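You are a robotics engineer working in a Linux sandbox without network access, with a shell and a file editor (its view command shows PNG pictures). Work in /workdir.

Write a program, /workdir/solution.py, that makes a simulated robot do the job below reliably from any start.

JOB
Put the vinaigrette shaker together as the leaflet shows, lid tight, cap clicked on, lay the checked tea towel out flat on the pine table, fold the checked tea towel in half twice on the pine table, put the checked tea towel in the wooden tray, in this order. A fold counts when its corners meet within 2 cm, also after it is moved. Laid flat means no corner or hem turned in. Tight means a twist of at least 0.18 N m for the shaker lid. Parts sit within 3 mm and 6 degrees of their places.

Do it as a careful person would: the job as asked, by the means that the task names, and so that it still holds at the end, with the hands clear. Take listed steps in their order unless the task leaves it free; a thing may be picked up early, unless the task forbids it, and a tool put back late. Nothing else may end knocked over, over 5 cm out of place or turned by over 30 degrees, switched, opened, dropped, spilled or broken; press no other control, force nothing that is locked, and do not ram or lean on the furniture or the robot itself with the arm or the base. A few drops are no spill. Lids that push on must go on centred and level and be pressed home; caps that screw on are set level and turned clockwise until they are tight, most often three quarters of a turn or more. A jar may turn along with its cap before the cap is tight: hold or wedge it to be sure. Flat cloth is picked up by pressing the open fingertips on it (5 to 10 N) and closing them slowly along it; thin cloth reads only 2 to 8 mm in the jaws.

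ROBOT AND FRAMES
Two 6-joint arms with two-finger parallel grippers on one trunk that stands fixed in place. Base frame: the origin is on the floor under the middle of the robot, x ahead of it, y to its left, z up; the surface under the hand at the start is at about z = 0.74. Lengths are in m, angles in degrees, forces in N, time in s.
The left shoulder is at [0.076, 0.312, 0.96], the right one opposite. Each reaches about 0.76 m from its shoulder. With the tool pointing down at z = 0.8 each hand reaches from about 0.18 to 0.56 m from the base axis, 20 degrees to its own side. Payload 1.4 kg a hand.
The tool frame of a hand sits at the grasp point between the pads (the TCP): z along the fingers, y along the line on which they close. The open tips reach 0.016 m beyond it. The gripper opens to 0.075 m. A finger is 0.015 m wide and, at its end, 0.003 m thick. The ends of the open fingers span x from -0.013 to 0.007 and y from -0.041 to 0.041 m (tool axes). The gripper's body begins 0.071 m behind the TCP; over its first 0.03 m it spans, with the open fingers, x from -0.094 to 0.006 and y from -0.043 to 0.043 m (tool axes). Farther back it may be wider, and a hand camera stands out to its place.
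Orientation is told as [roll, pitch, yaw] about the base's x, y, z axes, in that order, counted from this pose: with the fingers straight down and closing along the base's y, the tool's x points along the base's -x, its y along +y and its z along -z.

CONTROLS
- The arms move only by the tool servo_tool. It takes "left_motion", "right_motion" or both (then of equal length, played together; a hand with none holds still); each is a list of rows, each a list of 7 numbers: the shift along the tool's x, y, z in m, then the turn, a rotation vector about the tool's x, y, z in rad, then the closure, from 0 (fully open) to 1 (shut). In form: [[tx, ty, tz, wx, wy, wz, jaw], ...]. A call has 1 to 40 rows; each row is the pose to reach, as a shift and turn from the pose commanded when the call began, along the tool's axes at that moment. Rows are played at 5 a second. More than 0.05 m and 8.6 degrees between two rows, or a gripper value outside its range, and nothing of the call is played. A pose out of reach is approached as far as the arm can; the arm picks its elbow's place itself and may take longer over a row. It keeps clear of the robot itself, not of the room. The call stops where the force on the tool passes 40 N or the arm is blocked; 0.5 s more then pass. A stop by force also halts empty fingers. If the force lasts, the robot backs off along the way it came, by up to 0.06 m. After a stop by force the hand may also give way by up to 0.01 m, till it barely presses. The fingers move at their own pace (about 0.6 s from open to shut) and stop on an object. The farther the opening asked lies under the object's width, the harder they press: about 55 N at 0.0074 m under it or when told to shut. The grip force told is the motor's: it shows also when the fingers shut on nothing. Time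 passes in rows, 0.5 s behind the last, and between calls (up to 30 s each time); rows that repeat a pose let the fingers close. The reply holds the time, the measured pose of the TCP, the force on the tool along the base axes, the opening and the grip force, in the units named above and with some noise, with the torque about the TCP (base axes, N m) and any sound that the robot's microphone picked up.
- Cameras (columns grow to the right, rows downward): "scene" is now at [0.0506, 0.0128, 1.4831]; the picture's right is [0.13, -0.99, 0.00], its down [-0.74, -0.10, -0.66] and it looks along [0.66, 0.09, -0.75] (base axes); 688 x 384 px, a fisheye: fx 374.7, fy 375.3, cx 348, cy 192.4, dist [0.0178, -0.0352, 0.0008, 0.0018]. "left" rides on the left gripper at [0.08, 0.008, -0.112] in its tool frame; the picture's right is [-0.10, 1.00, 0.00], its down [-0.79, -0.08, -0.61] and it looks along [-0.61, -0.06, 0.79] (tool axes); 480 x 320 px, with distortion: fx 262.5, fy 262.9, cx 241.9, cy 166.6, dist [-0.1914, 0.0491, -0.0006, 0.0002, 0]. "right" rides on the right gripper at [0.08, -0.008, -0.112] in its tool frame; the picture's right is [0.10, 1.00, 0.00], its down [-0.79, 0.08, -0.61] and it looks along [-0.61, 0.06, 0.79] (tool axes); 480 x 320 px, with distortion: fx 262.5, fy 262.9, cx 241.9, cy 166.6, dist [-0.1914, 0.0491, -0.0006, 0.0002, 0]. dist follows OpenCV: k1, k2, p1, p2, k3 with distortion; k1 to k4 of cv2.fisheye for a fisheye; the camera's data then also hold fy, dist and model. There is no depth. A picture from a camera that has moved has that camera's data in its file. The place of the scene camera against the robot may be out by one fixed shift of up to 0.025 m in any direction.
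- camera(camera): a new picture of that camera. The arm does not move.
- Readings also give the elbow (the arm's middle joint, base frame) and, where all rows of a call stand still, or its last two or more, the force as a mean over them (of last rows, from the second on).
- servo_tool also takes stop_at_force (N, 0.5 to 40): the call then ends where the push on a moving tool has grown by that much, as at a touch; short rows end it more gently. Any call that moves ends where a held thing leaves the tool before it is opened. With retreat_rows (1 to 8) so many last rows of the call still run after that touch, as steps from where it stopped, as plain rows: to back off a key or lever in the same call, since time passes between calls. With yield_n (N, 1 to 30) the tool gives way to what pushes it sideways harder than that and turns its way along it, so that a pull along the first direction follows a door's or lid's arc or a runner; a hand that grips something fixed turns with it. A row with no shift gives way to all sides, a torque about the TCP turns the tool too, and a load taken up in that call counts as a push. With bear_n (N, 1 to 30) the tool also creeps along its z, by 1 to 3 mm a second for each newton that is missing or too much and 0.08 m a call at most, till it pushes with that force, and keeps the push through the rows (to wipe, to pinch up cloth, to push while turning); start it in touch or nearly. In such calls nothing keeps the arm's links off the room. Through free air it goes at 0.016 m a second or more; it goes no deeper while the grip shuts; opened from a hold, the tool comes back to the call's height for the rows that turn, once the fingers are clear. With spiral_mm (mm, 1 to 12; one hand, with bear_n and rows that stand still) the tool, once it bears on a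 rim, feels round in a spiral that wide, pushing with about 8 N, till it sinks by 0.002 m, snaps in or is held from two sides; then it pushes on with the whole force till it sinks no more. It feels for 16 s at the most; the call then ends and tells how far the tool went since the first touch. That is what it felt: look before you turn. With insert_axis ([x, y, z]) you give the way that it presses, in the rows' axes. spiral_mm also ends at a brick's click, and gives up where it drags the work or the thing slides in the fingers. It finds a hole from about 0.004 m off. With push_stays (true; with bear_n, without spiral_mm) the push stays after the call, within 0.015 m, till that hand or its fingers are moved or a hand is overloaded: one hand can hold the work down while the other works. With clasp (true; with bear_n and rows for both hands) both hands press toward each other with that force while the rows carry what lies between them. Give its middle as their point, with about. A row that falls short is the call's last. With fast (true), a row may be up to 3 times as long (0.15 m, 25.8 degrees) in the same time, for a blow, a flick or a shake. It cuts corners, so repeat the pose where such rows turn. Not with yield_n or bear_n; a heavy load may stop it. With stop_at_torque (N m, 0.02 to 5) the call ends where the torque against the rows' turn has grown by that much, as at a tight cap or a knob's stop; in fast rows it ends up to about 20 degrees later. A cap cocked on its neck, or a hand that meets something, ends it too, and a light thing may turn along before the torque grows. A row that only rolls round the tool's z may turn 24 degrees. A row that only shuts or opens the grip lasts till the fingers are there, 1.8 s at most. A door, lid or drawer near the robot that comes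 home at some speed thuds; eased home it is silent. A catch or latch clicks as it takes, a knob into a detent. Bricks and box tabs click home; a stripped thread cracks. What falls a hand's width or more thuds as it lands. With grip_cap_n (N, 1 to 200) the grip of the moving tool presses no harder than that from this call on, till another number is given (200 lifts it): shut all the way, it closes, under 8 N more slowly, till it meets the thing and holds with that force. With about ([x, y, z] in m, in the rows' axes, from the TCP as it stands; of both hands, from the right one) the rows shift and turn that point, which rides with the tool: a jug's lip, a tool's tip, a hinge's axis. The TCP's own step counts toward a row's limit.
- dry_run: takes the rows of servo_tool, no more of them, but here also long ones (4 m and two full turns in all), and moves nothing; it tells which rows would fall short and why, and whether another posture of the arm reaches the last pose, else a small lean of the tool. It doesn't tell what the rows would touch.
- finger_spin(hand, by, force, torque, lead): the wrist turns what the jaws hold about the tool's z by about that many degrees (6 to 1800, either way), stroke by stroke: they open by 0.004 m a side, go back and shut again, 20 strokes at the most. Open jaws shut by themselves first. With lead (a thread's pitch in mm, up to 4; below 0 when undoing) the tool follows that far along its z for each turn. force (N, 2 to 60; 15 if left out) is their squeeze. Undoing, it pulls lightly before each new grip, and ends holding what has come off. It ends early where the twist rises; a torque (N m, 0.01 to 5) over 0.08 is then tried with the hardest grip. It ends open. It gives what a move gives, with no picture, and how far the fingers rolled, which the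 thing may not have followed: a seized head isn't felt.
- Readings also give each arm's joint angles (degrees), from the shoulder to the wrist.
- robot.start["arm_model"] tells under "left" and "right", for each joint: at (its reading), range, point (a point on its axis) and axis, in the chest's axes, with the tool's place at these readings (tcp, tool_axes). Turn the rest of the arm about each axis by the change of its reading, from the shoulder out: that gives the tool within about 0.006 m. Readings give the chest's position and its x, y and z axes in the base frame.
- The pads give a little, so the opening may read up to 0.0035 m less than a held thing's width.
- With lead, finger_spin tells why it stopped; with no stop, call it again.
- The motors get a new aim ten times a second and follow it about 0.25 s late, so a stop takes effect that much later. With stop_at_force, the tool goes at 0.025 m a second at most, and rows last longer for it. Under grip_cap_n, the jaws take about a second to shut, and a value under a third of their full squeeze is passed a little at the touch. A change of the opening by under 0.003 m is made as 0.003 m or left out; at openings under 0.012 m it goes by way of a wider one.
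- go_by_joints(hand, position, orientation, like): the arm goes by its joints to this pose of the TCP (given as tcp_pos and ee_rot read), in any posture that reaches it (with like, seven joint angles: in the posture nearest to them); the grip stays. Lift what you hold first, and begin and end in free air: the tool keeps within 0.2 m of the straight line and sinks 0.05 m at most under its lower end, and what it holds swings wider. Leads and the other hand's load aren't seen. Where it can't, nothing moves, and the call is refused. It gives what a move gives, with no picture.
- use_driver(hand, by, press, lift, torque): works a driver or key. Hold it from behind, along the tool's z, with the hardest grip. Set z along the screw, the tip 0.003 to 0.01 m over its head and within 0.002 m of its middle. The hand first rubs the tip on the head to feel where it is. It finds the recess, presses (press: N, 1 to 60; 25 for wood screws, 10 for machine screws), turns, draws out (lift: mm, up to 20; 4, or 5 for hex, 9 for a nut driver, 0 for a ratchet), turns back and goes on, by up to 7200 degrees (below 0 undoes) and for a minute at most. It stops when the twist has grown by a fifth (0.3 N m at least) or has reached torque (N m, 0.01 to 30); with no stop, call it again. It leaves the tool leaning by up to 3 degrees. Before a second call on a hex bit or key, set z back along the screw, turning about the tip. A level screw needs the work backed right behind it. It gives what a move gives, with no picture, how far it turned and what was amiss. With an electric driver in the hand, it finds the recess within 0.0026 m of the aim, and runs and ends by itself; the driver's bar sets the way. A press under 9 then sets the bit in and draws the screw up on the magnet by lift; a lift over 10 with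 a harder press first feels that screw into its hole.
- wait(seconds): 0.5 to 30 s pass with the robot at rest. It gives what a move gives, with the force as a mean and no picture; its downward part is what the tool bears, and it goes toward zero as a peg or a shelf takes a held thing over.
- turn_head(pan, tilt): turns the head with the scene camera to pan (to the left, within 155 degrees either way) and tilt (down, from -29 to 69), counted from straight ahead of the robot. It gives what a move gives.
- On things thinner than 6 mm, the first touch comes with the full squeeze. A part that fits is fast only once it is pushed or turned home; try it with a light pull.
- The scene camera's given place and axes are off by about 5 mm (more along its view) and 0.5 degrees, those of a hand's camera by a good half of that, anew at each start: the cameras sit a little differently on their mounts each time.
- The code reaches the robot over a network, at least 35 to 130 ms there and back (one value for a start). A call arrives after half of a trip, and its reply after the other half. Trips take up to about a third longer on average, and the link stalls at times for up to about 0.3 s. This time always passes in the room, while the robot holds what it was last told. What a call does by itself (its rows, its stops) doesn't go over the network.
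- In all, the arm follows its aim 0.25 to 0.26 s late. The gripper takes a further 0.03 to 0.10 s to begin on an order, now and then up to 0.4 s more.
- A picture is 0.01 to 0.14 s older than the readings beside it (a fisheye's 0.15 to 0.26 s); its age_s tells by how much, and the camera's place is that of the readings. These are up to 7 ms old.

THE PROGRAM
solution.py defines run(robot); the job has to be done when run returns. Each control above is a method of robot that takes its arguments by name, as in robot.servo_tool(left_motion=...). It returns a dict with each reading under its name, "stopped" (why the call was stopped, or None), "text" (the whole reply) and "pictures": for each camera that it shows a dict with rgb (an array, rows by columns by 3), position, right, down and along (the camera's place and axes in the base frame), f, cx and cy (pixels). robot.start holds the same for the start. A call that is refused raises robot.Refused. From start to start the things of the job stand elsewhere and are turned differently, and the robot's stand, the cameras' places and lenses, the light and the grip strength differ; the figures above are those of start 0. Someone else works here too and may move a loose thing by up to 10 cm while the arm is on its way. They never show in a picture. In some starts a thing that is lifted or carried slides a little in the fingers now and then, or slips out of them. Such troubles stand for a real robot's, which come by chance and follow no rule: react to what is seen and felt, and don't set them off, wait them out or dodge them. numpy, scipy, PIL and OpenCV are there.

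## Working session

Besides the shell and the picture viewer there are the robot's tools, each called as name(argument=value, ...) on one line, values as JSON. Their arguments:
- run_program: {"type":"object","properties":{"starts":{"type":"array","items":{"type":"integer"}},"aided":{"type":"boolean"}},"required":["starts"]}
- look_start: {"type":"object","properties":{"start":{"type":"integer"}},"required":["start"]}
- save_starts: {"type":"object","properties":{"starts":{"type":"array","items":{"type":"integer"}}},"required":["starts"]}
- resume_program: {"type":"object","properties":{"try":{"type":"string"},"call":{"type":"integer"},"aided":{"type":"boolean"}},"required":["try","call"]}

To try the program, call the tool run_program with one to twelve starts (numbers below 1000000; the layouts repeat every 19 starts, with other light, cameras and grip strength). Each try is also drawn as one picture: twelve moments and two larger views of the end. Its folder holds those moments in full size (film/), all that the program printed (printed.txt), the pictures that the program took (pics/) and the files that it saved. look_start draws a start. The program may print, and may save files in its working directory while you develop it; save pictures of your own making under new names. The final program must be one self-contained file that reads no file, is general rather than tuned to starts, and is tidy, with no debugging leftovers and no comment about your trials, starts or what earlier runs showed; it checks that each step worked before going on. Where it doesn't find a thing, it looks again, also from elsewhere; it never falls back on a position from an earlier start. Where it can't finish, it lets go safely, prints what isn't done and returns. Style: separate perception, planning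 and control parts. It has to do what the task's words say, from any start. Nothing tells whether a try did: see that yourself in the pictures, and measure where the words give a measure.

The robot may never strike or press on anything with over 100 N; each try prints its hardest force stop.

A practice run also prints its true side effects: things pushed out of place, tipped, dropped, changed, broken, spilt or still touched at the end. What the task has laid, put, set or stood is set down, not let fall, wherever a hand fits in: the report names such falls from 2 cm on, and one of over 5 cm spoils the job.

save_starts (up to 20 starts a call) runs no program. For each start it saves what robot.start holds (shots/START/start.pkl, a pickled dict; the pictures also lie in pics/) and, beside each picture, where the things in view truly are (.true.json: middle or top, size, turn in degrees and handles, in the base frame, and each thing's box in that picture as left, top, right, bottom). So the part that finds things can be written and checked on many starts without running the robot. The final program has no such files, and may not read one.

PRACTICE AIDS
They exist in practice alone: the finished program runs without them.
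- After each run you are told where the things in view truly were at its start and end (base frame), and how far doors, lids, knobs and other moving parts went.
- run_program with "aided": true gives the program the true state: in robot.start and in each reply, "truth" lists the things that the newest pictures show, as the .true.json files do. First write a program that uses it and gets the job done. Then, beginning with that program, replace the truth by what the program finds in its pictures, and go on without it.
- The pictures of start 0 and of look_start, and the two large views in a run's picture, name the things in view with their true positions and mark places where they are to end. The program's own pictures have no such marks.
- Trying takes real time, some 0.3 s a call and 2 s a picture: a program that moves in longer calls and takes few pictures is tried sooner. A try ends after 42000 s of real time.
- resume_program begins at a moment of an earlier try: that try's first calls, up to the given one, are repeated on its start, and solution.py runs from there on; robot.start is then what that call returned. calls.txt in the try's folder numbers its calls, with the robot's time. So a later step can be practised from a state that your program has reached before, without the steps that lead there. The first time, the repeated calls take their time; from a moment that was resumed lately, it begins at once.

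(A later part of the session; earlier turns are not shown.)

View /workdir/view/a.png

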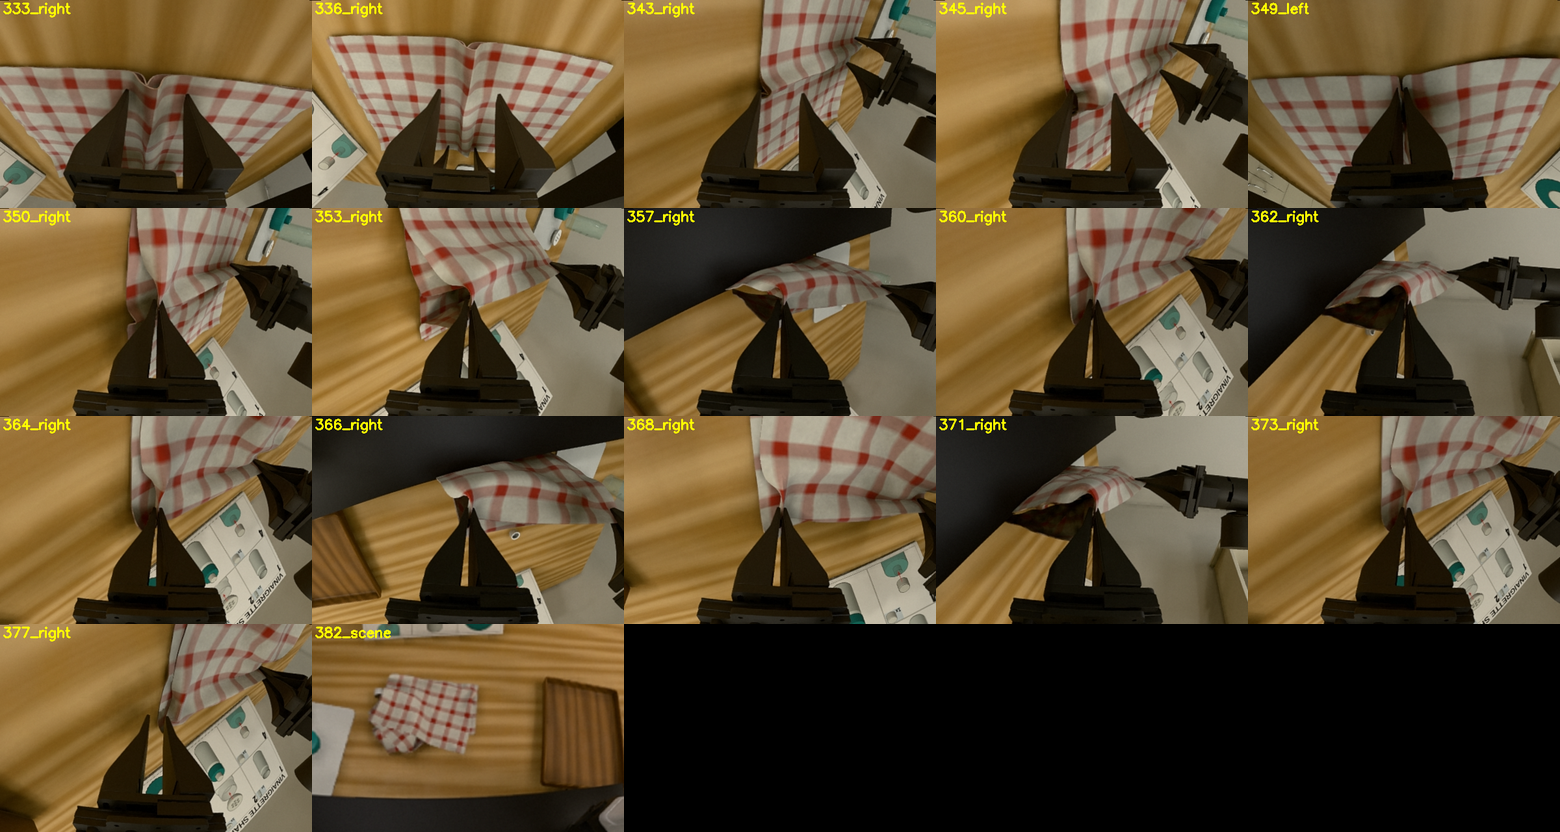

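```bash
cd /workdir/dev; python3 - <<'E'
s=open('y7.py').read()
a=s.index('def W('); b=s.index('def lay(')
s=s[:a]+'''def W(job,arch=0.046,shift=(-0.004,-0.004),depth=0.018,lean=45,gap=0.03):
    rig=job.rig; L,R=rig.arms; S=Sheet(job.survey(),0); a=C(); ORD[0]=np.lexsort((a[:,2],a[:,0]>a[:,0].mean())); C0[:]=rel(S.yaw),S.yaw; at=[]
    def pinch(inwards,sags):
        at.extend([fingertips(R),sags,inwards]); job.work_jaws({a:a.target for a in rig.arms},arch,rows=4)
        rig.straight({R:R.pose.raised(0.008)},pace=0.006,hold=0); rig.straight({R:R.target.raised(0.04)},pace=0.012); st(job,'free')
    job.pinch=pinch; job.RIDGE_GAP,job.RIDGE_FORCE=0.074,10; drop,crease,way=job.take_again(S,0.025,13,shift); del job.pinch
    v=heading(S.yaw+90); axes=tool_axes(S.yaw,lean,S.yaw+90); low=TIPS-vec(0,np.sign(axes[2,1])*(gap/2+0.002),0)
    pose=Pose(at_height(at[0]-v*0.04,TABLE)-axes@low,axes)
    rig.straight({R:pose.raised(0.035).shifted(-0.01*v)},gap=gap,hold=0); sag=job.press_on({R:pose},gap,5,0.0015)[R]; trace('sag',mm(sag),mm(at[1][R]),level=0); rig.look(R)
    pose=pose.shifted(v*(0.015+depth)+UP*(sag+0.001))
    rig.straight({R:pose},pace=0.008); rig.look(R); trace('in',mm(R.pose.p-pose.p),level=0)
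    job.work_jaws({R:pose.shifted(-v*gap*0.35)},0,5); job.grips[R]=Grip(station_of(R),S.yaw+90,sag)
    job.pinch({L:at[2][L]},at[1]); st(job,'taken'); mark('taken',job)
    job.lift_doubled(0.09,2); st(job,0.09)
    return drop+0.018,vec(0.46,-0.03),-15
'''+s[b:]
s=s.replace("two(way),level=0)\n    for k,","two(way),level=0)\n        if norm(C()[:,None,:2]-C()[:,:2]).max()>0.13: raise Trouble('apart')\n    for k,")
open('y7.py','w').write(s)
E
B='g=W(job); lays(job,*g,(45,0,2),(80,0,2),(15,0,2)); out(job,g[2])'; ./mk.sh y7.py Folder "$B" 109_start159:afold1; python3 dry.py y7.py Folder "$B" 109_start159:afold1 2>&1 | cut -c1-60| head -9
```

```text
resume 109_start159 call 269 t 692.8
[0] free 46 46 0 u [0 0 0 0] v [0 0 0 0] slip [0 0]
[0] sag 4 4
[0] in [0, 0, 0]
[0] taken 4 4 0 u [0 0 0 0] v [0 0 0 0] slip [0 0]
[0] 0.09 4 4 0 u [0 0 0 0] v [0 0 0 0] slip [0 0]
[0] hang 42 9 [[7 1] [348 103] [343 97]] z [5 1 1 2] max 363
Traceback (most recent call last):
  File "/workdir/dev/dry.py", line 6, in <module>
    g=vars(sol_dev); g.update(job=job,rig=rig,L=L,R=R); exec
```

resume_program(try="109_start159", call=269, aided=true)

```text
start 159: the program ran to its end; ended at 841 s after 58 calls; force stops 0; side effects: none; picture: runs/124_start159/film.png
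truly, at the start (base frame, m): vinaigrette shaker middle [0.412, 0.199, 0.807], turned 68.0 degrees; strainer insert middle [0.397, 0.331, 0.754], turned -109.0 degrees; shaker lid middle [0.308, 0.271, 0.766], turned 86.0 degrees; spout cap middle [0.28, 0.192, 0.753], turned -58.0 degrees; checked tea towel middle [0.34, -0.112, 0.767], its own corners [[0.363, -0.172, 0.741], [0.219, -0.064, 0.741], [0.258, -0.163, 0.745], [0.501, -0.062, 0.741]], 16% lying open; pine table top [0.535, -0.1, 0.74], turned -90.0 degrees; linen tray top [0.331, -0.417, 0.745], turned -102.0 degrees; prep board middle [0.312, 0.282, 0.743], turned -100.0 degrees; wooden tray middle [0.331, -0.417, 0.755], turned -102.0 degrees
truly, at the end (base frame, m): vinaigrette shaker middle [0.346, 0.449, 0.8], turned 108.0 degrees; strainer insert middle [0.397, 0.331, 0.754], turned -109.0 degrees; shaker lid middle [0.315, 0.288, 0.766], turned 83.0 degrees; checked tea towel middle [0.413, -0.013, 0.746], its own corners [[0.309, -0.122, 0.749], [0.304, -0.113, 0.741], [0.302, -0.107, 0.741], [0.32, -0.116, 0.742]], 26% lying open; pine table top [0.535, -0.1, 0.74], turned -90.0 degrees; linen tray top [0.331, -0.417, 0.745], turned -102.0 degrees; wooden tray middle [0.331, -0.417, 0.755], turned -102.0 degrees; prep board middle [0.312, 0.282, 0.743], turned -100.0 degrees
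[286] free 46 47 -2 u [16 16 14 14] v [0 -1 -1 0] slip [0 0]
[293] sag 1 3
[296] in [2, -8, -2]
[301] taken 2 3 1 u [16 18 16 14] v [13 11 14 16] slip [-2 2]
[304] 0.09 2 3 -3 u [65 69 65 59] v [9 10 13 17] slip [-4 6]
[308] hang 39 8 [[7 20] [10 34] [8 21]] z [81 58 36 59] max 57
[310] down 41 9 [[-2 7] [-1 17] [33 1]] z [6 1 1 3] max 38
[312] hang 72 8 [[6 13] [12 34] [11 22]] z [63 56 26 48] max 52
[314] down 43 9 [[0 6] [-10 17] [14 10]] z [7 1 1 2] max 25
[316] hang 14 9 [[6 17] [4 22] [6 17]] z [75 58 41 54] max 41
[318] down 16 9 [[-8 8] [-11 14] [9 9]] z [8 1 1 2] max 21
[322] out [[-7 7] [-11 13] [8 8]] z [8 1 1 2] max 19
[327] fold2 [189, 251] [[-7 7] [-11 13] [9 9]] z [9 1 1 2] max 20
real 477 calls 327
```

```bash
cd /workdir/dev; python3 p.py 124 4 0.8 4 0
```

```text
18
```

View /workdir/view/a.png

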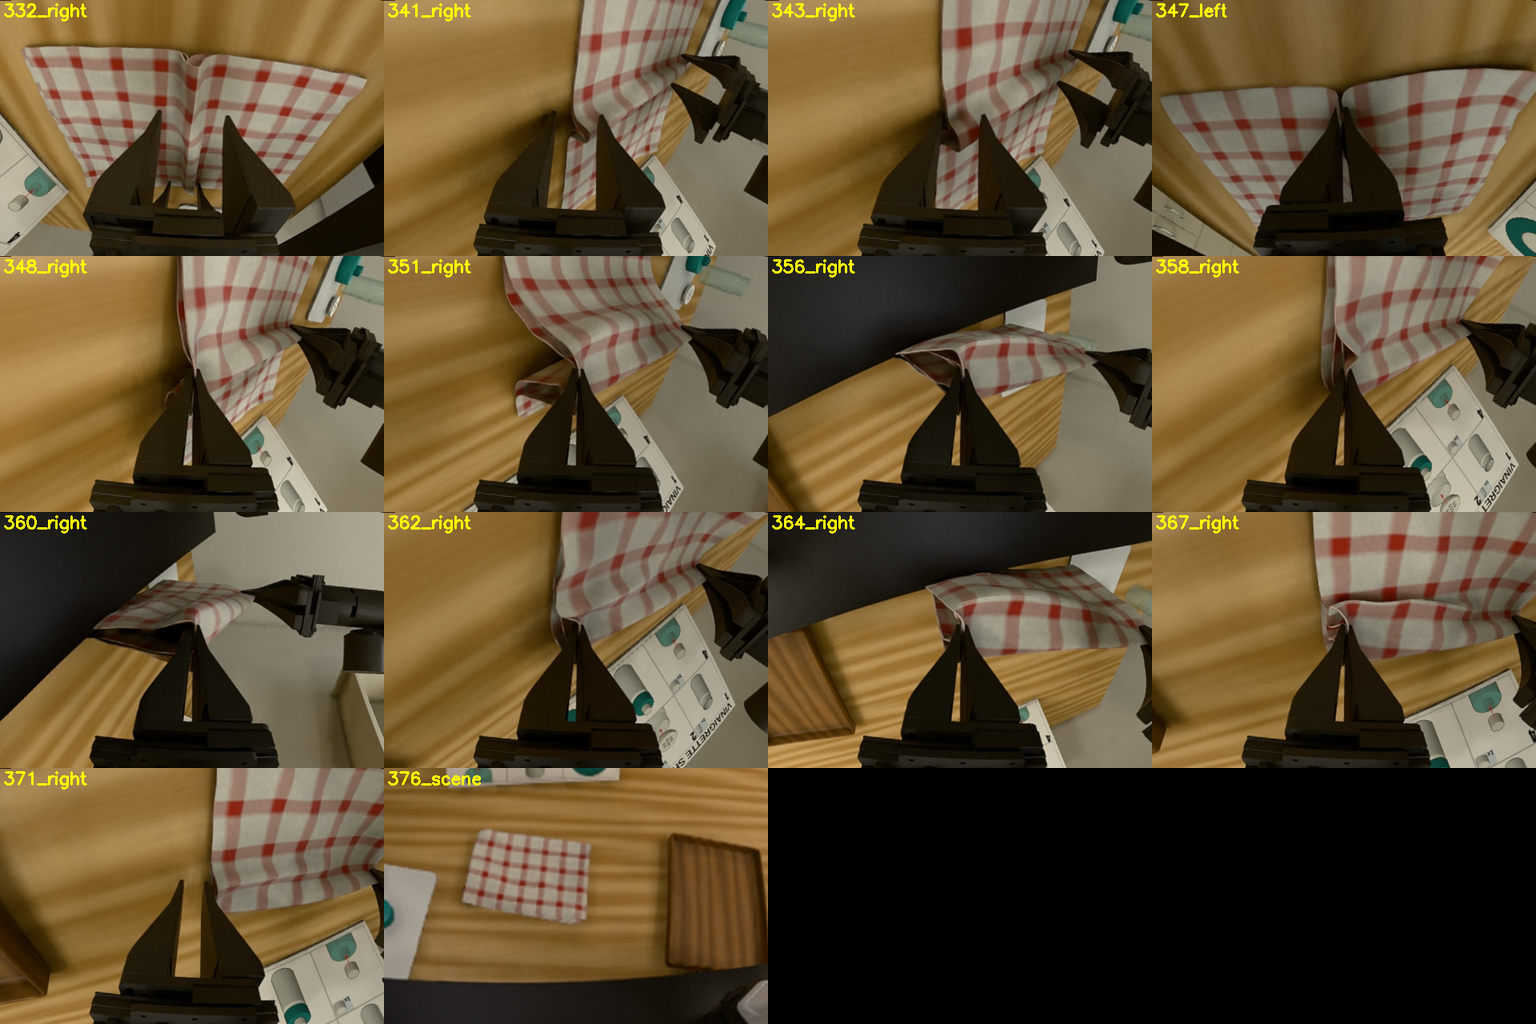

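```bash
cd /workdir/dev; cat src/40_control.py src/50_job.py; cat y5.py | tail -42; grep -n "def tool_axes" -A12 src/*.py
```

```text
# ======================================================================================
# Control
# ======================================================================================

class Arm:
    """One arm: its calibration, its last reading, and the aim that its servo holds."""

    def __init__(self, name, start):
        self.name = name
        self.side = 1 if name == "left" else -1
        self.chain = Chain(self.side)
        self.errors = np.zeros(9)
        self.read(start)
        self.rated_mount = self.chain.forward(self.q).inverse().then(camera_pose(start["pictures"][name]))
        self.mount = self.rated_mount
        self.aim, self.goal = self.q.copy(), self.q.copy()
        self.course = np.zeros(6)
        self.trim = np.zeros((2, 6))
        self.unsure = np.ones(6, bool)
        self.gap = self.opening
        self.load = np.zeros(3)

    def read(self, reply):
        axes = Rotation.from_euler("xyz", reply[self.name + "_ee_rot"], degrees=True).as_matrix()
        self.q = self.chain.inverse(Pose(vec(reply[self.name + "_tcp_pos"]), axes @ FINGERS_DOWN))
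        self.force = vec(reply.get(self.name + "_mean force", reply[self.name + "_force"]))
        self.torque = vec(reply[self.name + "_torque"])
        self.opening = reply[self.name + "_opening"]

    @property
    def pose(self):
        return self.chain.true_pose(self.q, self.errors)

    @property
    def target(self):
        """The pose that the arm was last sent to."""
        return self.chain.true_pose(self.goal, self.errors)

    def joints_for(self, pose):
        return self.chain.reading_for(pose, self.errors)

    def margin(self, pose):
        return self.chain.margin(self.joints_for(pose))

    def outward(self, point):
        """The bearing of a point from this arm's base."""
        return bearing(point - self.chain.base)

    def lead(self, q, course):
        """What the aim has to be ahead by for joints that move the way of `course`."""
        trim = np.where(course > 0, self.trim[0], self.trim[1])
        return course * self.chain.play(q) + abs(course) * trim

    def learn(self, run_in):
        """After a move through free air, takes in how far the joints really trailed."""
        moved = (run_in * self.course > 0.5) & (abs(self.course) > 0.99)
        miss = np.where(moved, self.aim - self.q - self.lead(self.q, self.course), 0)
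        astray = self.unsure | (abs(miss) > 1)
        self.aim = self.aim - np.where(astray, miss, 0)
        for row, way in enumerate((self.course > 0, self.course < 0)):
            self.trim[row] = np.clip(self.trim[row] + np.where(way & ~astray, 0.7 * miss, 0), -1, 1)
        self.unsure &= ~moved

    def check_aim(self):
        """Long moves magnify small errors. Where the joints trail by more than friction explains, the aim is set right."""
        aim = self.q + self.lead(self.q, self.course) + self.chain.deflection(self.q, self.load)
        if abs(self.aim - aim).max() > 3 and norm(self.force + self.load) < 5:
            trace("aim", self.name, (self.aim - aim).round(1))  #DBG
            self.aim = aim
            self.unsure[:] = True

    def lose_aim(self):
        """The robot has set a new aim by itself: it is guessed from the force on the tool."""
        self.aim = self.q + self.chain.deflection(self.q, -self.force * (norm(self.force) > 4))
        self.goal = self.q.copy()
        self.course, self.load = np.zeros(6), np.zeros(3)
        self.unsure[:] = True


@dataclass
class Step:
    """One row for one arm: joint angles, the opening, and the force that the tool pushes with."""
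    q: np.ndarray
    gap: float
    push: np.ndarray


class Rig:
    """Moves the arms to true poses and takes pictures with true camera poses."""

    ROW_SHIFT, ROW_TURN = 0.048, 8.3

    def __init__(self, robot):
        self.robot = robot
        self.left, self.right = self.arms = Arm("left", robot.start), Arm("right", robot.start)
        self.scene_error = np.zeros(6)
        self.sounds = []
        RIG[0] = self  #DBG

    def other(self, arm):
        return self.left if arm is self.right else self.right

    def call(self, name, **arguments):
        reply = getattr(self.robot, name)(**arguments)
        for arm in self.arms:
            arm.read(reply)
        self.sounds += [line for line in reply["text"].splitlines() if line.startswith("heard")]
        return reply

    def look(self, arm=None):
        """A picture by this arm's camera, or by the scene camera."""
        name = arm.name if arm else "scene"
        picture = self.robot.camera(camera=name)["pictures"][name]
        if arm is None:
            return View(picture, corrected(camera_pose(picture), self.scene_error))
        arm.q = arm.chain.inverse(camera_pose(picture).then(arm.rated_mount.inverse()))
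        return View(picture, arm.pose.then(arm.mount), arm.q, arm.pose)

    def play(self, tracks, hold=2, free=True, **options):
        """Plays tracks of equal length, {arm: [Step]}. Tells whether a stop asked for in `options` came."""
        rows = {arm: self._rows(arm, steps + steps[-1:] * hold) for arm, steps in tracks.items()}
        rows = self._refined(rows)
        count = len(next(iter(rows.values()))) - 1
        for first in range(0, count, 40):
            batch = {arm: track[first:first + 41] for arm, track in rows.items()}
            motions = {arm.name + "_motion": self._relative(arm, track) for arm, track in batch.items()}
            for arm, track in batch.items():
                arm.aim, arm.course, step = track[-1]
                arm.goal, arm.gap, arm.load = step.q, step.gap, step.push
            if self._servo(list(batch), motions, options):
                return True
            for arm, track in batch.items():
                if free:
                    arm.check_aim()
                if "bear_n" in options:
                    arm.lose_aim()
                elif free and hold and first + 40 >= count and not arm.load.any() and norm(arm.force) < 4:
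                    arm.learn(arm.goal - track[max(len(track) - hold - 5, 0)][2].q)
        return False

    def _servo(self, arms, motions, options):
        reply = self.call("servo_tool", **motions, **options)
        stopped = reply["stopped"]
        if stopped or "out of reach" in reply["text"]:
            for arm in arms:
                arm.lose_aim()
        if max(map(float, re.findall(r"short by ([\d.]+) m", reply["text"])), default=0) > 0.012:
            raise Trouble("the arm fell short of its way")
        if stopped and "left the tool" in stopped:
            raise Dropped(stopped)
        if stopped and not {"stop_at_force", "stop_at_torque"} & set(options):
            raise Trouble(f"the arm was stopped: {stopped}")
        return bool(stopped)

    @staticmethod
    def _rows(arm, steps):
        """The aims that make the soft, sticky joints pass through the steps."""
        rows, course, last = [(arm.aim, arm.course, Step(arm.goal, arm.gap, arm.load))], arm.course, arm.goal
        for step in steps:
            course = np.clip(course + (step.q - last) / 0.06, -1, 1)
            last = step.q
            aim = step.q + arm.lead(step.q, course) + arm.chain.deflection(step.q, step.push)
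            rows.append((np.clip(aim, Chain.LOW + 0.5, Chain.HIGH - 0.5), course, step))
        return rows

    def _refined(self, rows):
        """Splits rows that are longer than the servo takes."""
        parts = 1
        for arm, track in rows.items():
            poses = [arm.chain.forward(row[0]) for row in track]
            sizes = [max(norm(b.p - a.p) / self.ROW_SHIFT, norm(rotvec_of(a.R.T @ b.R)) / self.ROW_TURN)
                     for a, b in zip(poses, poses[1:])]
            parts = np.maximum(parts, np.ceil(sizes)).astype(int)
        return {arm: track[:1] + [(a[0] + (b[0] - a[0]) * k / n, b[1], b[2])
                                  for a, b, n in zip(track, track[1:], parts) for k in range(1, n + 1)]
                for arm, track in rows.items()}

    def _relative(self, arm, track):
        origin = arm.chain.forward(track[0][0]).inverse()
        rows = []
        for aim, _, step in track[1:]:
            pose = origin.then(arm.chain.forward(aim))
            closure = min(max(1 - step.gap / WIDEST, 0), 1)
            rows.append(vec(pose.p, np.radians(rotvec_of(pose.R)), closure).tolist())
        return rows

    def follow(self, routes, pace=0.03, gap=None, push=None, least=1, **options):
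        """Takes the arms together along {arm: [Pose]}, by their joints from pose to pose."""
        knots = {}
        for arm, poses in routes.items():
            joints = [arm.joints_for(pose) for pose in poses]
            if min(arm.chain.margin(q) for q in joints) < 0:
                raise Trouble(f"a pose is out of the {arm.name} arm's reach")
            knots[arm] = np.array([arm.goal] + joints)
        lengths = np.max([[self._length(arm, a, b, pace) for a, b in zip(q, q[1:])]
                          for arm, q in knots.items()], axis=0)
        marks = np.r_[0, np.cumsum(lengths + 1e-6)]
        count = max(least, math.ceil(marks[-1]) + (marks[-1] > 2))
        shares = np.arange(1, count + 1) / count
        places = marks[-1] * (shares - 0.06 * np.sin(2 * np.pi * shares))
        tracks = {}
        for arm, q in knots.items():
            joints = np.array([np.interp(places, marks, column) for column in q.T]).T
            end_gap = arm.gap if gap is None else gap
            end_push = np.zeros(3) if push is None else push[arm]
            tracks[arm] = [Step(row, arm.gap + (end_gap - arm.gap) * share, arm.load + (end_push - arm.load) * share)
                           for row, share in zip(joints, shares)]
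        return self.play(tracks, **options)

    @staticmethod
    def _length(arm, a, b, pace):
        """The number of rows that the way between two postures takes."""
        poses = [arm.chain.forward(a + (b - a) * share) for share in (0, 0.5, 1)]
        return sum(max(norm(v.p - u.p) / pace, norm(rotvec_of(u.R.T @ v.R)) / 5.8) for u, v in zip(poses, poses[1:]))

    def straight(self, goals, **options):
        """Takes the tools together in straight lines to {arm: Pose}."""
        count = max(math.ceil(max(norm(pose.p - arm.target.p) / 0.02, norm(rotvec_of(arm.target.R.T @ pose.R)) / 8))
                    for arm, pose in goals.items()) or 1
        return self.follow({arm: [arm.target.toward(pose, k / count) for k in range(1, count + 1)]
                            for arm, pose in goals.items()}, **options)

    def settle(self, goals, within=0.001, tries=6, way=-UP):
        """Works off what friction has left between the tools and {arm: Pose}, across `way`.

        Tiny moves stick and slip, so the joints back off and ease in again, from the side that
        suits a further move along `way`.
        """
        for attempt in range(tries + 1):
            tracks = {}
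            for arm, pose in goals.items():
                wanted, error = arm.joints_for(pose), pose.p - arm.pose.p
                if norm(error - 0.7 * way * (error @ way)) > within * (1 + attempt / 8) or abs(wanted - arm.q).max() > 1:
                    run_in = wanted - arm.joints_for(pose.shifted(-0.008 * way))
                    run_in = np.where(run_in < -0.1, -1, 1) * np.clip(abs(run_in), 0.8, 2)
                    tracks[arm] = [Step(wanted - run_in * share, arm.gap, np.zeros(3))
                                   for share in (1.0, 1.1, 1.1, 1.1, 1.03, 0.55, 0.22, 0.07, 0)]
            trace("settle", [round(1000 * norm((pose.p - arm.pose.p)[:2]), 1) for arm, pose in goals.items()], level=2)  #DBG
            if not tracks or attempt == tries:
                break
            self.play(tracks)

    def nudge(self, goals):
        """Moves the aims of pressing tools a little, by just as much as takes their targets to {arm: Pose}."""
        motions = {}
        for arm, pose in goals.items():
            change = arm.joints_for(pose) - arm.goal
            track = [(arm.aim + change * share, arm.course, Step(arm.goal, arm.gap, arm.load)) for share in (0, 1, 1, 1, 1)]
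            arm.aim, arm.goal = arm.aim + change, arm.goal + change
            motions[arm.name + "_motion"] = self._relative(arm, track)
        self._servo(list(goals), motions, {})

    def grip(self, arms, gap, rows=1, hold=2, **options):
        """Sets the opening while the arms keep their aims."""
        motions = {}
        for arm in arms:
            gaps = np.linspace(arm.gap, gap, rows + 1)[1:].tolist() + [gap] * hold
            motions[arm.name + "_motion"] = [[0.0] * 6 + [min(max(1 - g / WIDEST, 0), 1)] for g in gaps]
            arm.gap = gap
        self._servo(arms, motions, options)

    def relax(self, *arms):
        """Stops pushing, where the tools are."""
        self.follow({arm: [arm.pose] for arm in arms}, least=3, free=False)

    def travel(self, arm, pose, height=OVERHEAD, **options):
        """Goes up, over everything at this height, and down to a pose; short ways stay as low as their ends."""
        if norm((pose.p - arm.target.p)[:2]) < 0.02:
            height = max(pose.p[2], arm.target.p[2])
        if arm.target.p[2] < height - 0.02:
            top = overhead(arm, arm.target, height)
            self.straight({arm: top}, hold=0)
        self.follow({arm: [overhead(arm, pose, height), pose]}, **options)


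# ======================================================================================
# The job
# ======================================================================================

def park(rig, *arms):
    rig.follow({arm: [parking(arm)] for arm in arms or rig.arms}, pace=0.04, gap=WIDEST)


def calibrate(rig):
    """Calibrates arms and cameras. Returns the table's layout and the views of the board."""
    park(rig)
    rig.call("turn_head", pan=0, tilt=58)
    overview = rig.look()
    board, tray = find_board(overview), find_tray(overview)
    if board is None or tray is None:
        raise Trouble("the board or the tray is not to be seen")
    fit = Calibration(rig.arms, board, tray)
    fit.add(None, overview, fit.BOARD, fit.TRAY)
    tours = {rig.right: [(pose, fit.TRAY) for pose in tray_viewpoints(rig.right, tray)], rig.left: []}
    for arm, tour in tours.items():
        for pose, slab in tour + [(pose, fit.BOARD) for pose in board_viewpoints(arm, board)]:
            rig.follow({arm: [pose]}, hold=3)
            fit.add(arm, rig.look(arm), slab)
        park(rig, arm)
    fit.solve((40, 25, 12, 6), [fit.BOARD])
    fit.solve((16, 10, 6, 3, 3), [fit.BOARD, fit.TRAY])
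    trace("calibrated", fit.x.round(1), [fit.support(arm) for arm in (None, *rig.arms)])  #DBG
    keep("fit", rig.arms, board, tray)  #DBG
    rig.scene_error = fit.scene_error(fit.x)
    for arm in rig.arms:
        arm.errors, arm.mount = fit.errors(arm, fit.x), fit.mount(arm, fit.x)
    for shot in fit.shots:
        shot.view.pose = fit.camera(shot.arm, shot.view, fit.x)
    layout = Layout(overview, fit.slab(fit.BOARD, fit.x), fit.slab(fit.TRAY, fit.x))
    return layout, [shot.view for shot in fit.shots if fit.BOARD in shot.cues]
    for arm,c in corners.items():
        pose=poses[arm]
        for holder in job.grips: rig.straight({holder:giving_way(rig.arms,holder,arm,[pose,overhead(arm,pose,pose.p[2]+0.065)])},pace=0.012)
        job.hover({arm:pose}); cloth=job.glance(arm,c.tip); seen=cloth.corner_near(c,0.06) or c
        trace('seen',mm(seen.tip-c.tip),near_truth(seen.tip)); pose=pose.shifted(seen.tip-c.tip)
        sags=job.press_on({arm:pose},gap,force); job.level([arm],gap)
        if arm is R: rig.look(R); trace('before',held(job,S.yaw),level=0)
        job.pinch({arm:bearing(c.inward)},sags)
        if R.opening<0.0027: raise Trouble('single')
    trace('pinched',held(job,S.yaw),level=0)
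    job.place=Slab(vec(at),way,USUAL_TOWEL); job.inset=0.707*(inset+gap/2); job.gap=gap; job.drop=0.35-job.inset; job.width=0.2475-2*job.inset+0.005
    mark('held2',job)
def lower_corners(job):
    cloth=job.survey(); return [cloth.corner_toward(heading(job.place.yaw+arm.side*135)) for arm in job.rig.arms]
def slay(job,bias=0.0,lead=0.035,pull=2,doubt=0.012,bow=0.0,end=0.012):
    rig=job.rig; L,R=rig.arms; d,span,way=job.drop,job.width,job.place.yaw; home=job.place; apex=0.175-job.inset
    job.carry({a:[replace(station_of(a),point=fingertips(a)+vec(0.02,0,0.1))] for a in rig.arms},hold=0)
    job.abreast([(-0.02-4*doubt,d+0.045)],span,45,pull,hold=5); spy('hanging'); trace('hangs',four(way),held(job,way))
    job.abreast([(-0.015-4*doubt,d+doubt-0.01),(-0.015,d-doubt-0.01),(0.06+0.6*lead,d-0.07),(0.175+lead,apex),(0.175,apex)],span,45,pull,pace=0.016)
    c=lower_corners(job); spy('apex'); a=rel(way)[0]; trace('apex',four(way),near_truth(c[1].tip),round(bearing(c[0].tip-c[1].tip)-90,1),mm(norm(c[0].tip-c[1].tip)),level=0)
    yaw=bearing(c[0].tip-c[1].tip)-90; job.place=Slab((c[1].tip+heading(yaw+90)*0.125)[:2],yaw,USUAL_TOWEL)
    job.abreast([(job.inset+bias*(h>0.02)+h-end-bow*math.sin(math.pi*(h-end)/apex),h) for h in (0.11,0.085,0.06,0.035,end)],span,45,pull,pace=0.012)
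    spy('down',R,None); trace('down',bias,lead,bow,four(way),'slid',mm((rel(way)[0]-a)[:2]),held(job,way),mm(fingertips(R)-R.target.to_base(TIPS)),level=0)
    job.landed,job.place=job.place,home
def leave(job,force=0,part=0.0):
    rig=job.rig; way=job.landed.yaw; rig.relax(*rig.arms)
    parting={a:heading(way+a.side*135)*part for a in rig.arms}
    job.work_jaws({a:a.target.shifted(parting[a]) for a in rig.arms},job.gap,rows=6); job.release(*rig.arms,gap=job.gap); park(rig)
    S=Sheet(job.survey(),way); trace('fold2',mm(S.size),four(way),level=0); mark('fold2',job)
    c=S.corner(-1,-1); job.close_look(c.tip+c.inward*0.02); job.pat({rig.right:c}); job.close_look(c.tip+c.inward*0.02); park(rig)
    S=Sheet(job.survey(),way); trace('patted2',mm(S.size),four(way),level=0); mark('patted2',job)
def probe(job,*options):
    rig=job.rig; L,R=rig.arms; S=Sheet(job.survey(),0); order(); c=S.corner(-1,-1)
    for inset,gap,force in options:
        pose=plan_pinch(rig.arms,R,c.tip+c.inward*inset,astride(c,False),job.room,gap)
        rig.follow({R:[overhead(R,pose,pose.p[2]+0.065)]},hold=3,gap=WIDEST) if norm(R.target.p-pose.p)<0.15 else job.hover({R:pose})
        seen=job.glance(R,c.tip).corner_near(c,0.06) or c; c=replace(c,tip=seen.tip); pose=plan_pinch(rig.arms,R,c.tip+c.inward*inset,astride(c,False),job.room,gap)
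        sags=job.press_on({R:pose},gap,force); job.level([R],gap); rig.look(R); a=held(job,0); down=R.target
        job.pinch({R:bearing(c.inward)},sags); b=held(job,0)
        rig.straight({R:R.target.shifted(vec(0.02,0.01,0.07))},pace=0.015); rig.look(R); trace(inset,gap,force,a,b,held(job,0),level=0)
        rig.straight({R:down.raised(0.01)},pace=0.015,hold=0); job.press({R:down.raised(-0.004)},8); job.work_jaws({R:R.target},gap,5); rig.relax(R); job.grips.clear()
        rig.straight({R:R.target.raised(0.04)},pace=0.012,hold=0)
src/10_geometry.py:91:def tool_axes(yaw, lean=0.0, toward=None):
src/10_geometry.py-92-    """Fingers down, turned by yaw, then their tips leant toward a bearing (yaw if none)."""
src/10_geometry.py-93-    side = np.cross(heading(yaw if toward is None else toward), UP)
src/10_geometry.py-94-    return rotation(side * lean) @ rotation(UP * yaw) @ FINGERS_DOWN
src/10_geometry.py-95-
src/10_geometry.py-96-
src/10_geometry.py-97-@dataclass
src/10_geometry.py-98-class Pose:
src/10_geometry.py-99-    p: np.ndarray
src/10_geometry.py-100-    R: np.ndarray
src/10_geometry.py-101-
src/10_geometry.py-102-    def shifted(self, shift):
src/10_geometry.py-103-        return Pose(self.p + shift, self.R)
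```

```bash
cd /workdir/dev; python3 - <<'E'
s=open('y7.py').read()
s=s[:s.index('def W(')]+'''def held(job,word,yaw):
    R=job.rig.right; job.rig.look(R); c=C()[ORD[0]][[1,0]]-fingertips(R); trace(word,mm(R.opening),terse(mm(np.c_[c@np.array([heading(yaw),heading(yaw+90)]).T,c[:,2]])),level=0)
def W(job,at_u=0.07,depth=0.018,lean=45,gap=0.03,steps=(0.025,0.015,0.015)):
    rig=job.rig; L,R=rig.arms; S=Sheet(job.survey(),0); a=C(); ORD[0]=np.lexsort((a[:,2],a[:,0]>a[:,0].mean())); C0[:]=rel(S.yaw),S.yaw; at=[]
    def pinch(inwards,sags):
        at.extend([fingertips(R),sags,inwards]); job.work_jaws({a:a.target for a in rig.arms},0.032,rows=4)
        rig.straight({R:R.pose.raised(0.008)},pace=0.006,hold=0); rig.straight({R:R.target.raised(0.04)},pace=0.012,gap=0.04); st(job,'free')
    job.pinch=pinch; job.RIDGE_GAP,job.RIDGE_FORCE=0.06,9; Folder.take_again(job,S,0.025,13,[at_u-S.size[0]/2]*2); del job.pinch
    u,v=heading(S.yaw),heading(S.yaw+90); axes=tool_axes(S.yaw,lean,S.yaw+90); low=TIPS-vec(0,np.sign(axes[2,1])*(gap/2+0.002),0)
    pose=Pose(at_height(at[0]-v*0.04,TABLE)-axes@low,axes)
    rig.straight({R:pose.raised(0.035).shifted(-0.01*v)},gap=gap,hold=0); sag=job.press_on({R:pose},gap,5,0.0015)[R]; rig.look(R)
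    pose=pose.shifted(v*(0.015+depth)+UP*(sag+0.002))
    rig.straight({R:pose},pace=0.008); st(job,'in'); trace('in',mm(R.pose.p-pose.p),level=0)
    pose=pose.raised(0.004); rig.straight({R:pose},gap=0.018); held(job,'up',S.yaw); job.sag=sag
    for step in steps:
        pose=pose.shifted(-u*step); rig.straight({R:pose},pace=0.005); held(job,'slid',S.yaw); st(job,'',False)
    job.work_jaws({R:pose.shifted(-v*0.005)},0,4); job.grips[R]=Grip(station_of(R),S.yaw+45,sag); held(job,'taken',S.yaw); mark('taken',job)
'''
open('y8.py','w').write(s)
E
B='W(job)'; ./mk.sh y8.py Spreader "$B" 109_start159:afold1; python3 dry.py y8.py Spreader "$B" 109_start159:afold1 2>&1 | cut -c1-60| head -19
```

```text
resume 109_start159 call 269 t 692.8
  guard 0.024 27 28 0.045 [array([ 0.307, -0.121,  0.819]), 
  guard 0.024 0 5 0.074 [array([ 0.308, -0.121,  0.774]), ar
  guard 0.025 2 4 0.071 [array([ 0.308, -0.121,  0.758]), ar
  guard 0.025 1 2 0.071 [array([ 0.308, -0.121,  0.758]), ar
  guard 0.025 0 2 0.071 [array([ 0.308, -0.121,  0.758]), ar
  guard 0.025 0 4 0.071 [array([0.304, 0.085, 0.762]), array
  guard 0.025 0 2 0.078 [array([ 0.308, -0.121,  0.766])]
  guard 0.025 0 5 0.079 [array([ 0.307, -0.122,  0.806])]
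[0] free 40 32 0 u [0 0 0 0] v [0 0 0 0] slip [0 0]
[0] in 30 32 0 u [0 0 0 0] v [0 0 0 0] slip [0 0]
[0] in [0, 0, 0]
[0] up 18 [[-71 -30 -17] [-64 -32 -21]]
  guard 0.124 3 6 -0.002 [array([ 0.283, -0.122,  0.768])]
[0] slid 18 [[-46 -30 -17] [-39 -32 -21]]
[0]  18 32 0 u [0 0 0 0] v [0 0 0 0] slip [0 0]
  guard 0.124 0 4 -0.017 [array([ 0.268, -0.122,  0.768])]
[0] slid 18 [[-31 -30 -17] [-24 -32 -21]]
[0]  18 32 0 u [0 0 0 0] v [0 0 0 0] slip [0 0]
  guard 0.126 0 4 -0.025 [array([ 0.253, -0.122,  0.767])]
```

resume_program(try="109_start159", call=269, aided=true)

```text
start 159: the program ran to its end; ended at 757 s after 37 calls; force stops 0; side effects: checked towel is still touched; picture: runs/125_start159/film.png
truly, at the start (base frame, m): vinaigrette shaker middle [0.412, 0.199, 0.807], turned 68.0 degrees; strainer insert middle [0.397, 0.331, 0.754], turned -109.0 degrees; shaker lid middle [0.308, 0.271, 0.766], turned 86.0 degrees; spout cap middle [0.28, 0.192, 0.753], turned -58.0 degrees; checked tea towel middle [0.34, -0.112, 0.767], its own corners [[0.363, -0.172, 0.741], [0.219, -0.064, 0.741], [0.258, -0.163, 0.745], [0.501, -0.062, 0.741]], 16% lying open; pine table top [0.535, -0.1, 0.74], turned -90.0 degrees; linen tray top [0.331, -0.417, 0.745], turned -102.0 degrees; prep board middle [0.312, 0.282, 0.743], turned -100.0 degrees; wooden tray middle [0.331, -0.417, 0.755], turned -102.0 degrees
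truly, at the end (base frame, m): vinaigrette shaker middle [0.346, 0.449, 0.8], turned 108.0 degrees; strainer insert middle [0.397, 0.331, 0.754], turned -109.0 degrees; shaker lid middle [0.315, 0.288, 0.766], turned 83.0 degrees; spout cap middle [0.242, 0.142, 0.753], turned 121.0 degrees; checked tea towel middle [0.403, -0.018, 0.743], its own corners [[0.225, -0.126, 0.757], [0.235, -0.13, 0.746], [0.579, -0.133, 0.741], [0.572, -0.138, 0.742]], 47% lying open; pine table top [0.535, -0.1, 0.74], turned -90.0 degrees; linen tray top [0.331, -0.417, 0.745], turned -102.0 degrees; prep board middle [0.312, 0.282, 0.743], turned -100.0 degrees; wooden tray middle [0.331, -0.417, 0.755], turned -102.0 degrees
[285] free 38 30 -2 u [9 5 15 15] v [3 4 1 2] slip [4 0]
[296] in 30 31 -2 u [0 0 16 16] v [8 7 1 1] slip [0 0]
[296] in [-2, 2, 0]
[298] up 18 [[-66 -23 -13] [-56 -25 -19]]
[300] slid 18 [[-47 -19 -16] [-40 -21 -20]]
[300]  18 32 -2 u [-6 -6 19 19] v [11 11 -1 -1] slip [0 0]
[302] slid 18 [[-38 -15 -6] [-29 -19 -17]]
[302]  18 32 -2 u [-10 -8 19 19] v [15 12 -1 0] slip [-2 0]
[304] slid 18 [[-38 -15 -6] [-29 -19 -17]]
[304]  18 32 -2 u [-10 -8 19 19] v [15 12 -1 0] slip [-2 0]
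[306] taken 14 [[-38 -14 -4] [-28 -18 -15]]
real 177 calls 306
```

```bash
cd /workdir/dev; python3 p.py 125 4 0.8 4 0
```

```text
12
```

View /workdir/view/a.png

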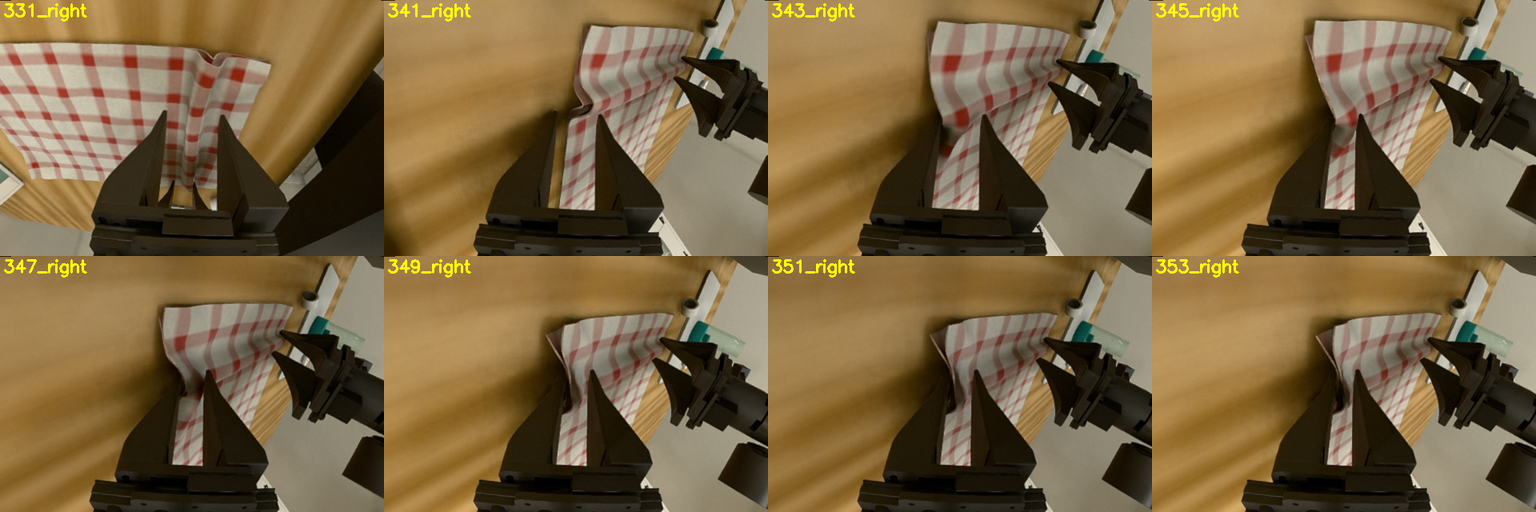

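```bash
cd /workdir/dev; python3 - <<'E'
s=open('y8.py').read()
s=s.replace("at_u=0.07,","at_u=0.085,").replace("steps=(0.025,0.015,0.015)","steps=(0.055,0.02)")
s=s.replace("axes=tool_axes(S.yaw,lean,S.yaw+90);","axes=tool_axes(S.yaw,lean,S.yaw+90)@rotation(vec(0,20,0)); assert axes[0,2]<0;")
s=s.replace("; st(job,'',False)","").replace("st(job,'in'); trace('in',mm(R.pose.p-pose.p),level=0)","")
s+='''    job.rig.relax(L); job.release(L,gap=0.032); c=S.corner(-1,1); job.take_corners({L:replace(c,tip=c.tip+u*0.01)},False); held(job,'both',S.yaw); mark('held2',job)
def four(way):
    c=rel(way)[[1,0,2,3]]; return terse(mm((c[1:]-c[0])[:,:2]),'z',mm(c[:,2]),'max',mm(norm(c[:,None]-c).max()))
def slay(job,at=(0.28,-0.17),way=0,lead=0.035,pull=2,doubt=0.012,bow=0.0,end=0.014,drag=0.03):
    rig=job.rig; L,R=rig.arms
    if not hasattr(job,'offs'):
        a=C(); ORD[0]=np.lexsort((a[:,2],a[:,0]>a[:,0].mean())); job.yaw=job.grips[R].inward-45; c=a[ORD[0][:2]].mean(0)
        job.offs={a:rotation(-UP*job.yaw)@at_height(fingertips(a)-c,0) for a in rig.arms}; job.offs[L][0]=0.022; job.offs[R][1]+=0.004; trace('offs',mm(list(job.offs.values())),level=0)
    def go(origin,way,stations,**o):
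        ways={a:[job.grips[a].station(vec(origin,TABLE+h)+rotation(UP*way)@vec(u+job.offs[a][0]-0.025,job.offs[a][1],0),job.grips[a].inward+way-job.yaw) for u,h in stations] for a in rig.arms}
        job.carry(ways,push={a:heading(way+90*a.side)*pull for a in rig.arms},**o)
    d,apex=0.325,0.15
    job.carry({a:[replace(station_of(a),point=fingertips(a)+vec(0.04,0,0.1))] for a in rig.arms},hold=0)
    go(at,way,[(0.04-drag-4*doubt,d+0.045)],hold=5); spy('hanging',R,None); trace('hangs',four(way),level=0)
    go(at,way,[(0.045-drag-4*doubt,d+doubt-0.01),(0.045-drag,d-doubt-0.01),(0.1+0.6*lead,d-0.07),(0.215+lead,apex),(0.215,apex)],pace=0.016)
    spy('apex',R,None); c=C()[ORD[0][2:]].mean(0); a=rel(way)[2:]; cl=job.survey().corner_toward(heading(way+135)); yaw=np.clip(bearing(cl.tip-c)-90,way-5,way+5)
    trace('apex',mm((a[0]-a[1])[:2]),mm(c),round(bearing(cl.tip-c)-90,1),level=0)
    go(c[:2],way,[(0.025+h-end-bow*math.sin(math.pi*(h-end)/apex),h) for h in (0.11,0.085,0.06,0.035,end)],pace=0.012)
    spy('down',R,None); trace('down',four(way),'slid',mm((rel(way)[2:]-a)[:,:2].mean(0)),level=0); held(job,'held',way); job.way=way
def leave(job):
    rig=job.rig; L,R=rig.arms; way=job.way; rig.relax(L,R); job.grips.pop(R); job.work_jaws({R:R.target.raised(0.004)},0.014,3)
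    rig.straight({R:R.target.shifted(heading(way-90)*0.04+UP*0.004)},pace=0.006); rig.look(R); trace('out',four(way),level=0)
    job.release(L,R); park(rig); S=Sheet(job.survey(),way); trace('fold2',mm(S.size),four(way),level=0); mark('fold2',job); return S
'''
open('y8.py','w').write(s)
E
B='W(job); slay(job); leave(job)'; ./mk.sh y8.py Spreader "$B" 109_start159:afold1; python3 dry.py y8.py Spreader "$B" 109_start159:afold1 2>&1 | cut -c1-110| head -40; cat fake.py | grep -n guard
```

```text
resume 109_start159 call 269 t 692.8
  guard 0.027 27 28 0.046 [array([ 0.322, -0.121,  0.819]), array([0.318, 0.085, 0.824])]
  guard 0.027 0 5 0.089 [array([ 0.323, -0.121,  0.774]), array([0.319, 0.086, 0.779])]
  guard 0.027 2 4 0.085 [array([ 0.323, -0.121,  0.758]), array([0.319, 0.086, 0.763])]
  guard 0.027 1 2 0.085 [array([ 0.323, -0.121,  0.758]), array([0.319, 0.086, 0.763])]
  guard 0.027 0 2 0.085 [array([ 0.323, -0.121,  0.758]), array([0.319, 0.086, 0.763])]
  guard 0.027 0 4 0.085 [array([0.319, 0.086, 0.763]), array([ 0.323, -0.121,  0.758])]
  guard 0.027 0 2 0.093 [array([ 0.323, -0.121,  0.766])]
  guard 0.027 0 5 0.094 [array([ 0.322, -0.121,  0.806])]
[0] free 40 32 0 u [0 0 0 0] v [0 0 0 0] slip [0 0]
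[0] up 18 [[-86 -31 -17] [-79 -32 -21]]
[0] slid 18 [[-31 -31 -17] [-24 -32 -21]]
[0] slid 18 [[-11 -31 -17] [-4 -32 -21]]
[0] taken 4 [[-11 -26 -17] [-4 -27 -21]]
[0] both 4 [[-11 -26 -17] [-4 -27 -21]]
[0] offs [[22, 234, 0], [7, 30, 0]]
[0] hangs [[7 -1] [363 9] [356 5]] z [5 1 1 2] max 363
[0] apex [7, 4] [594, -135, 742] 55.8
  close left [0.665 0.096 0.872] 0.001
  close right [ 0.668 -0.118  0.865] 0.001
[0] down [[7 -1] [363 9] [356 5]] z [5 1 1 2] max 363 slid [0, 0]
[0] held 4 [[-367 -37 -13] [-360 -38 -17]]
  close left [0.609 0.1   0.772] 0.004
  close right [ 0.597 -0.116  0.769] 0.002
  close right [ 0.597 -0.116  0.77 ] 0.002
  close right [ 0.597 -0.119  0.773] 0.002
[0] out [[7 -1] [363 9] [356 5]] z [5 1 1 2] max 363
  close left [0.609 0.1   0.772] 0.004
  close left [0.609 0.1   0.778] 0.004
[0] fold2 [364, 249] [[7 -1] [363 9] [356 5]] z [5 1 1 2] max 363
rows 360
19:def guard_play(s,tracks,**o):
21:    if min(g)<0.028 or min(b)<0.003: print('  guard',round(min(g),3),np.argmin(g),n,round(min(b),3),[tracks[a][-1] and a.chain.forward(tracks[a][-1].q).p for a in tracks])
23:_play=FakeRig.play; FakeRig.play=guard_play
```

resume_program(try="109_start159", call=269, aided=true)

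```text
start 159: the program ran to its end; ended at 821 s after 71 calls; force stops 0; side effects: none; picture: runs/126_start159/film.png
truly, at the start (base frame, m): vinaigrette shaker middle [0.412, 0.199, 0.807], turned 68.0 degrees; strainer insert middle [0.397, 0.331, 0.754], turned -109.0 degrees; shaker lid middle [0.308, 0.271, 0.766], turned 86.0 degrees; spout cap middle [0.28, 0.192, 0.753], turned -58.0 degrees; checked tea towel middle [0.34, -0.112, 0.767], its own corners [[0.363, -0.172, 0.741], [0.219, -0.064, 0.741], [0.258, -0.163, 0.745], [0.501, -0.062, 0.741]], 16% lying open; pine table top [0.535, -0.1, 0.74], turned -90.0 degrees; linen tray top [0.331, -0.417, 0.745], turned -102.0 degrees; prep board middle [0.312, 0.282, 0.743], turned -100.0 degrees; wooden tray middle [0.331, -0.417, 0.755], turned -102.0 degrees
truly, at the end (base frame, m): vinaigrette shaker middle [0.346, 0.449, 0.8], turned 108.0 degrees; strainer insert middle [0.397, 0.331, 0.754], turned -109.0 degrees; shaker lid middle [0.315, 0.288, 0.766], turned 83.0 degrees; spout cap middle [0.242, 0.142, 0.753], turned 121.0 degrees; checked tea towel middle [0.446, -0.158, 0.744], its own corners [[0.369, -0.26, 0.747], [0.381, -0.269, 0.745], [0.322, -0.257, 0.742], [0.352, -0.28, 0.748]], 29% lying open; pine table top [0.535, -0.1, 0.74], turned -90.0 degrees; linen tray top [0.329, -0.421, 0.745], turned -102.0 degrees; wooden tray middle [0.329, -0.421, 0.755], turned -102.0 degrees; prep board middle [0.312, 0.282, 0.743], turned -100.0 degrees
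[285] free 38 32 -1 u [13 14 16 16] v [2 1 0 0] slip [-1 0]
[297] up 18 [[-72 -23 -15] [-60 -27 -20]]
[299] slid 18 [[-38 -12 -9] [-29 -15 -19]]
[301] slid 18 [[-20 -9 -2] [-15 -11 -8]]
[303] taken 2 [[-18 -6 3] [-12 -4 0]]
[319] both 2 [[-18 -5 3] [-13 -3 0]]
[319] offs [[22, 209, 0], [15, 8, 0]]
[323] hangs [[6 0] [43 -83] [38 -90]] z [364 365 106 127] max 274
[327] apex [-37, 11] [378, -264, 746] 16.2
[330] down [[6 1] [-54 5] [-23 -18]] z [24 22 2 9] max 63 slid [-42, -4]
[331] held 2 [[-19 -6 6] [-13 -5 4]]
[335] out [[12 -9] [-47 3] [-17 -20]] z [7 5 2 8] max 60
[340] fold2 [208, 255] [[12 -9] [-47 3] [-17 -20]] z [7 5 2 8] max 60
real 446 calls 340
```

```bash
cd /workdir/dev; python3 p.py 126 5 0.65 5 0
```

```text
23
```

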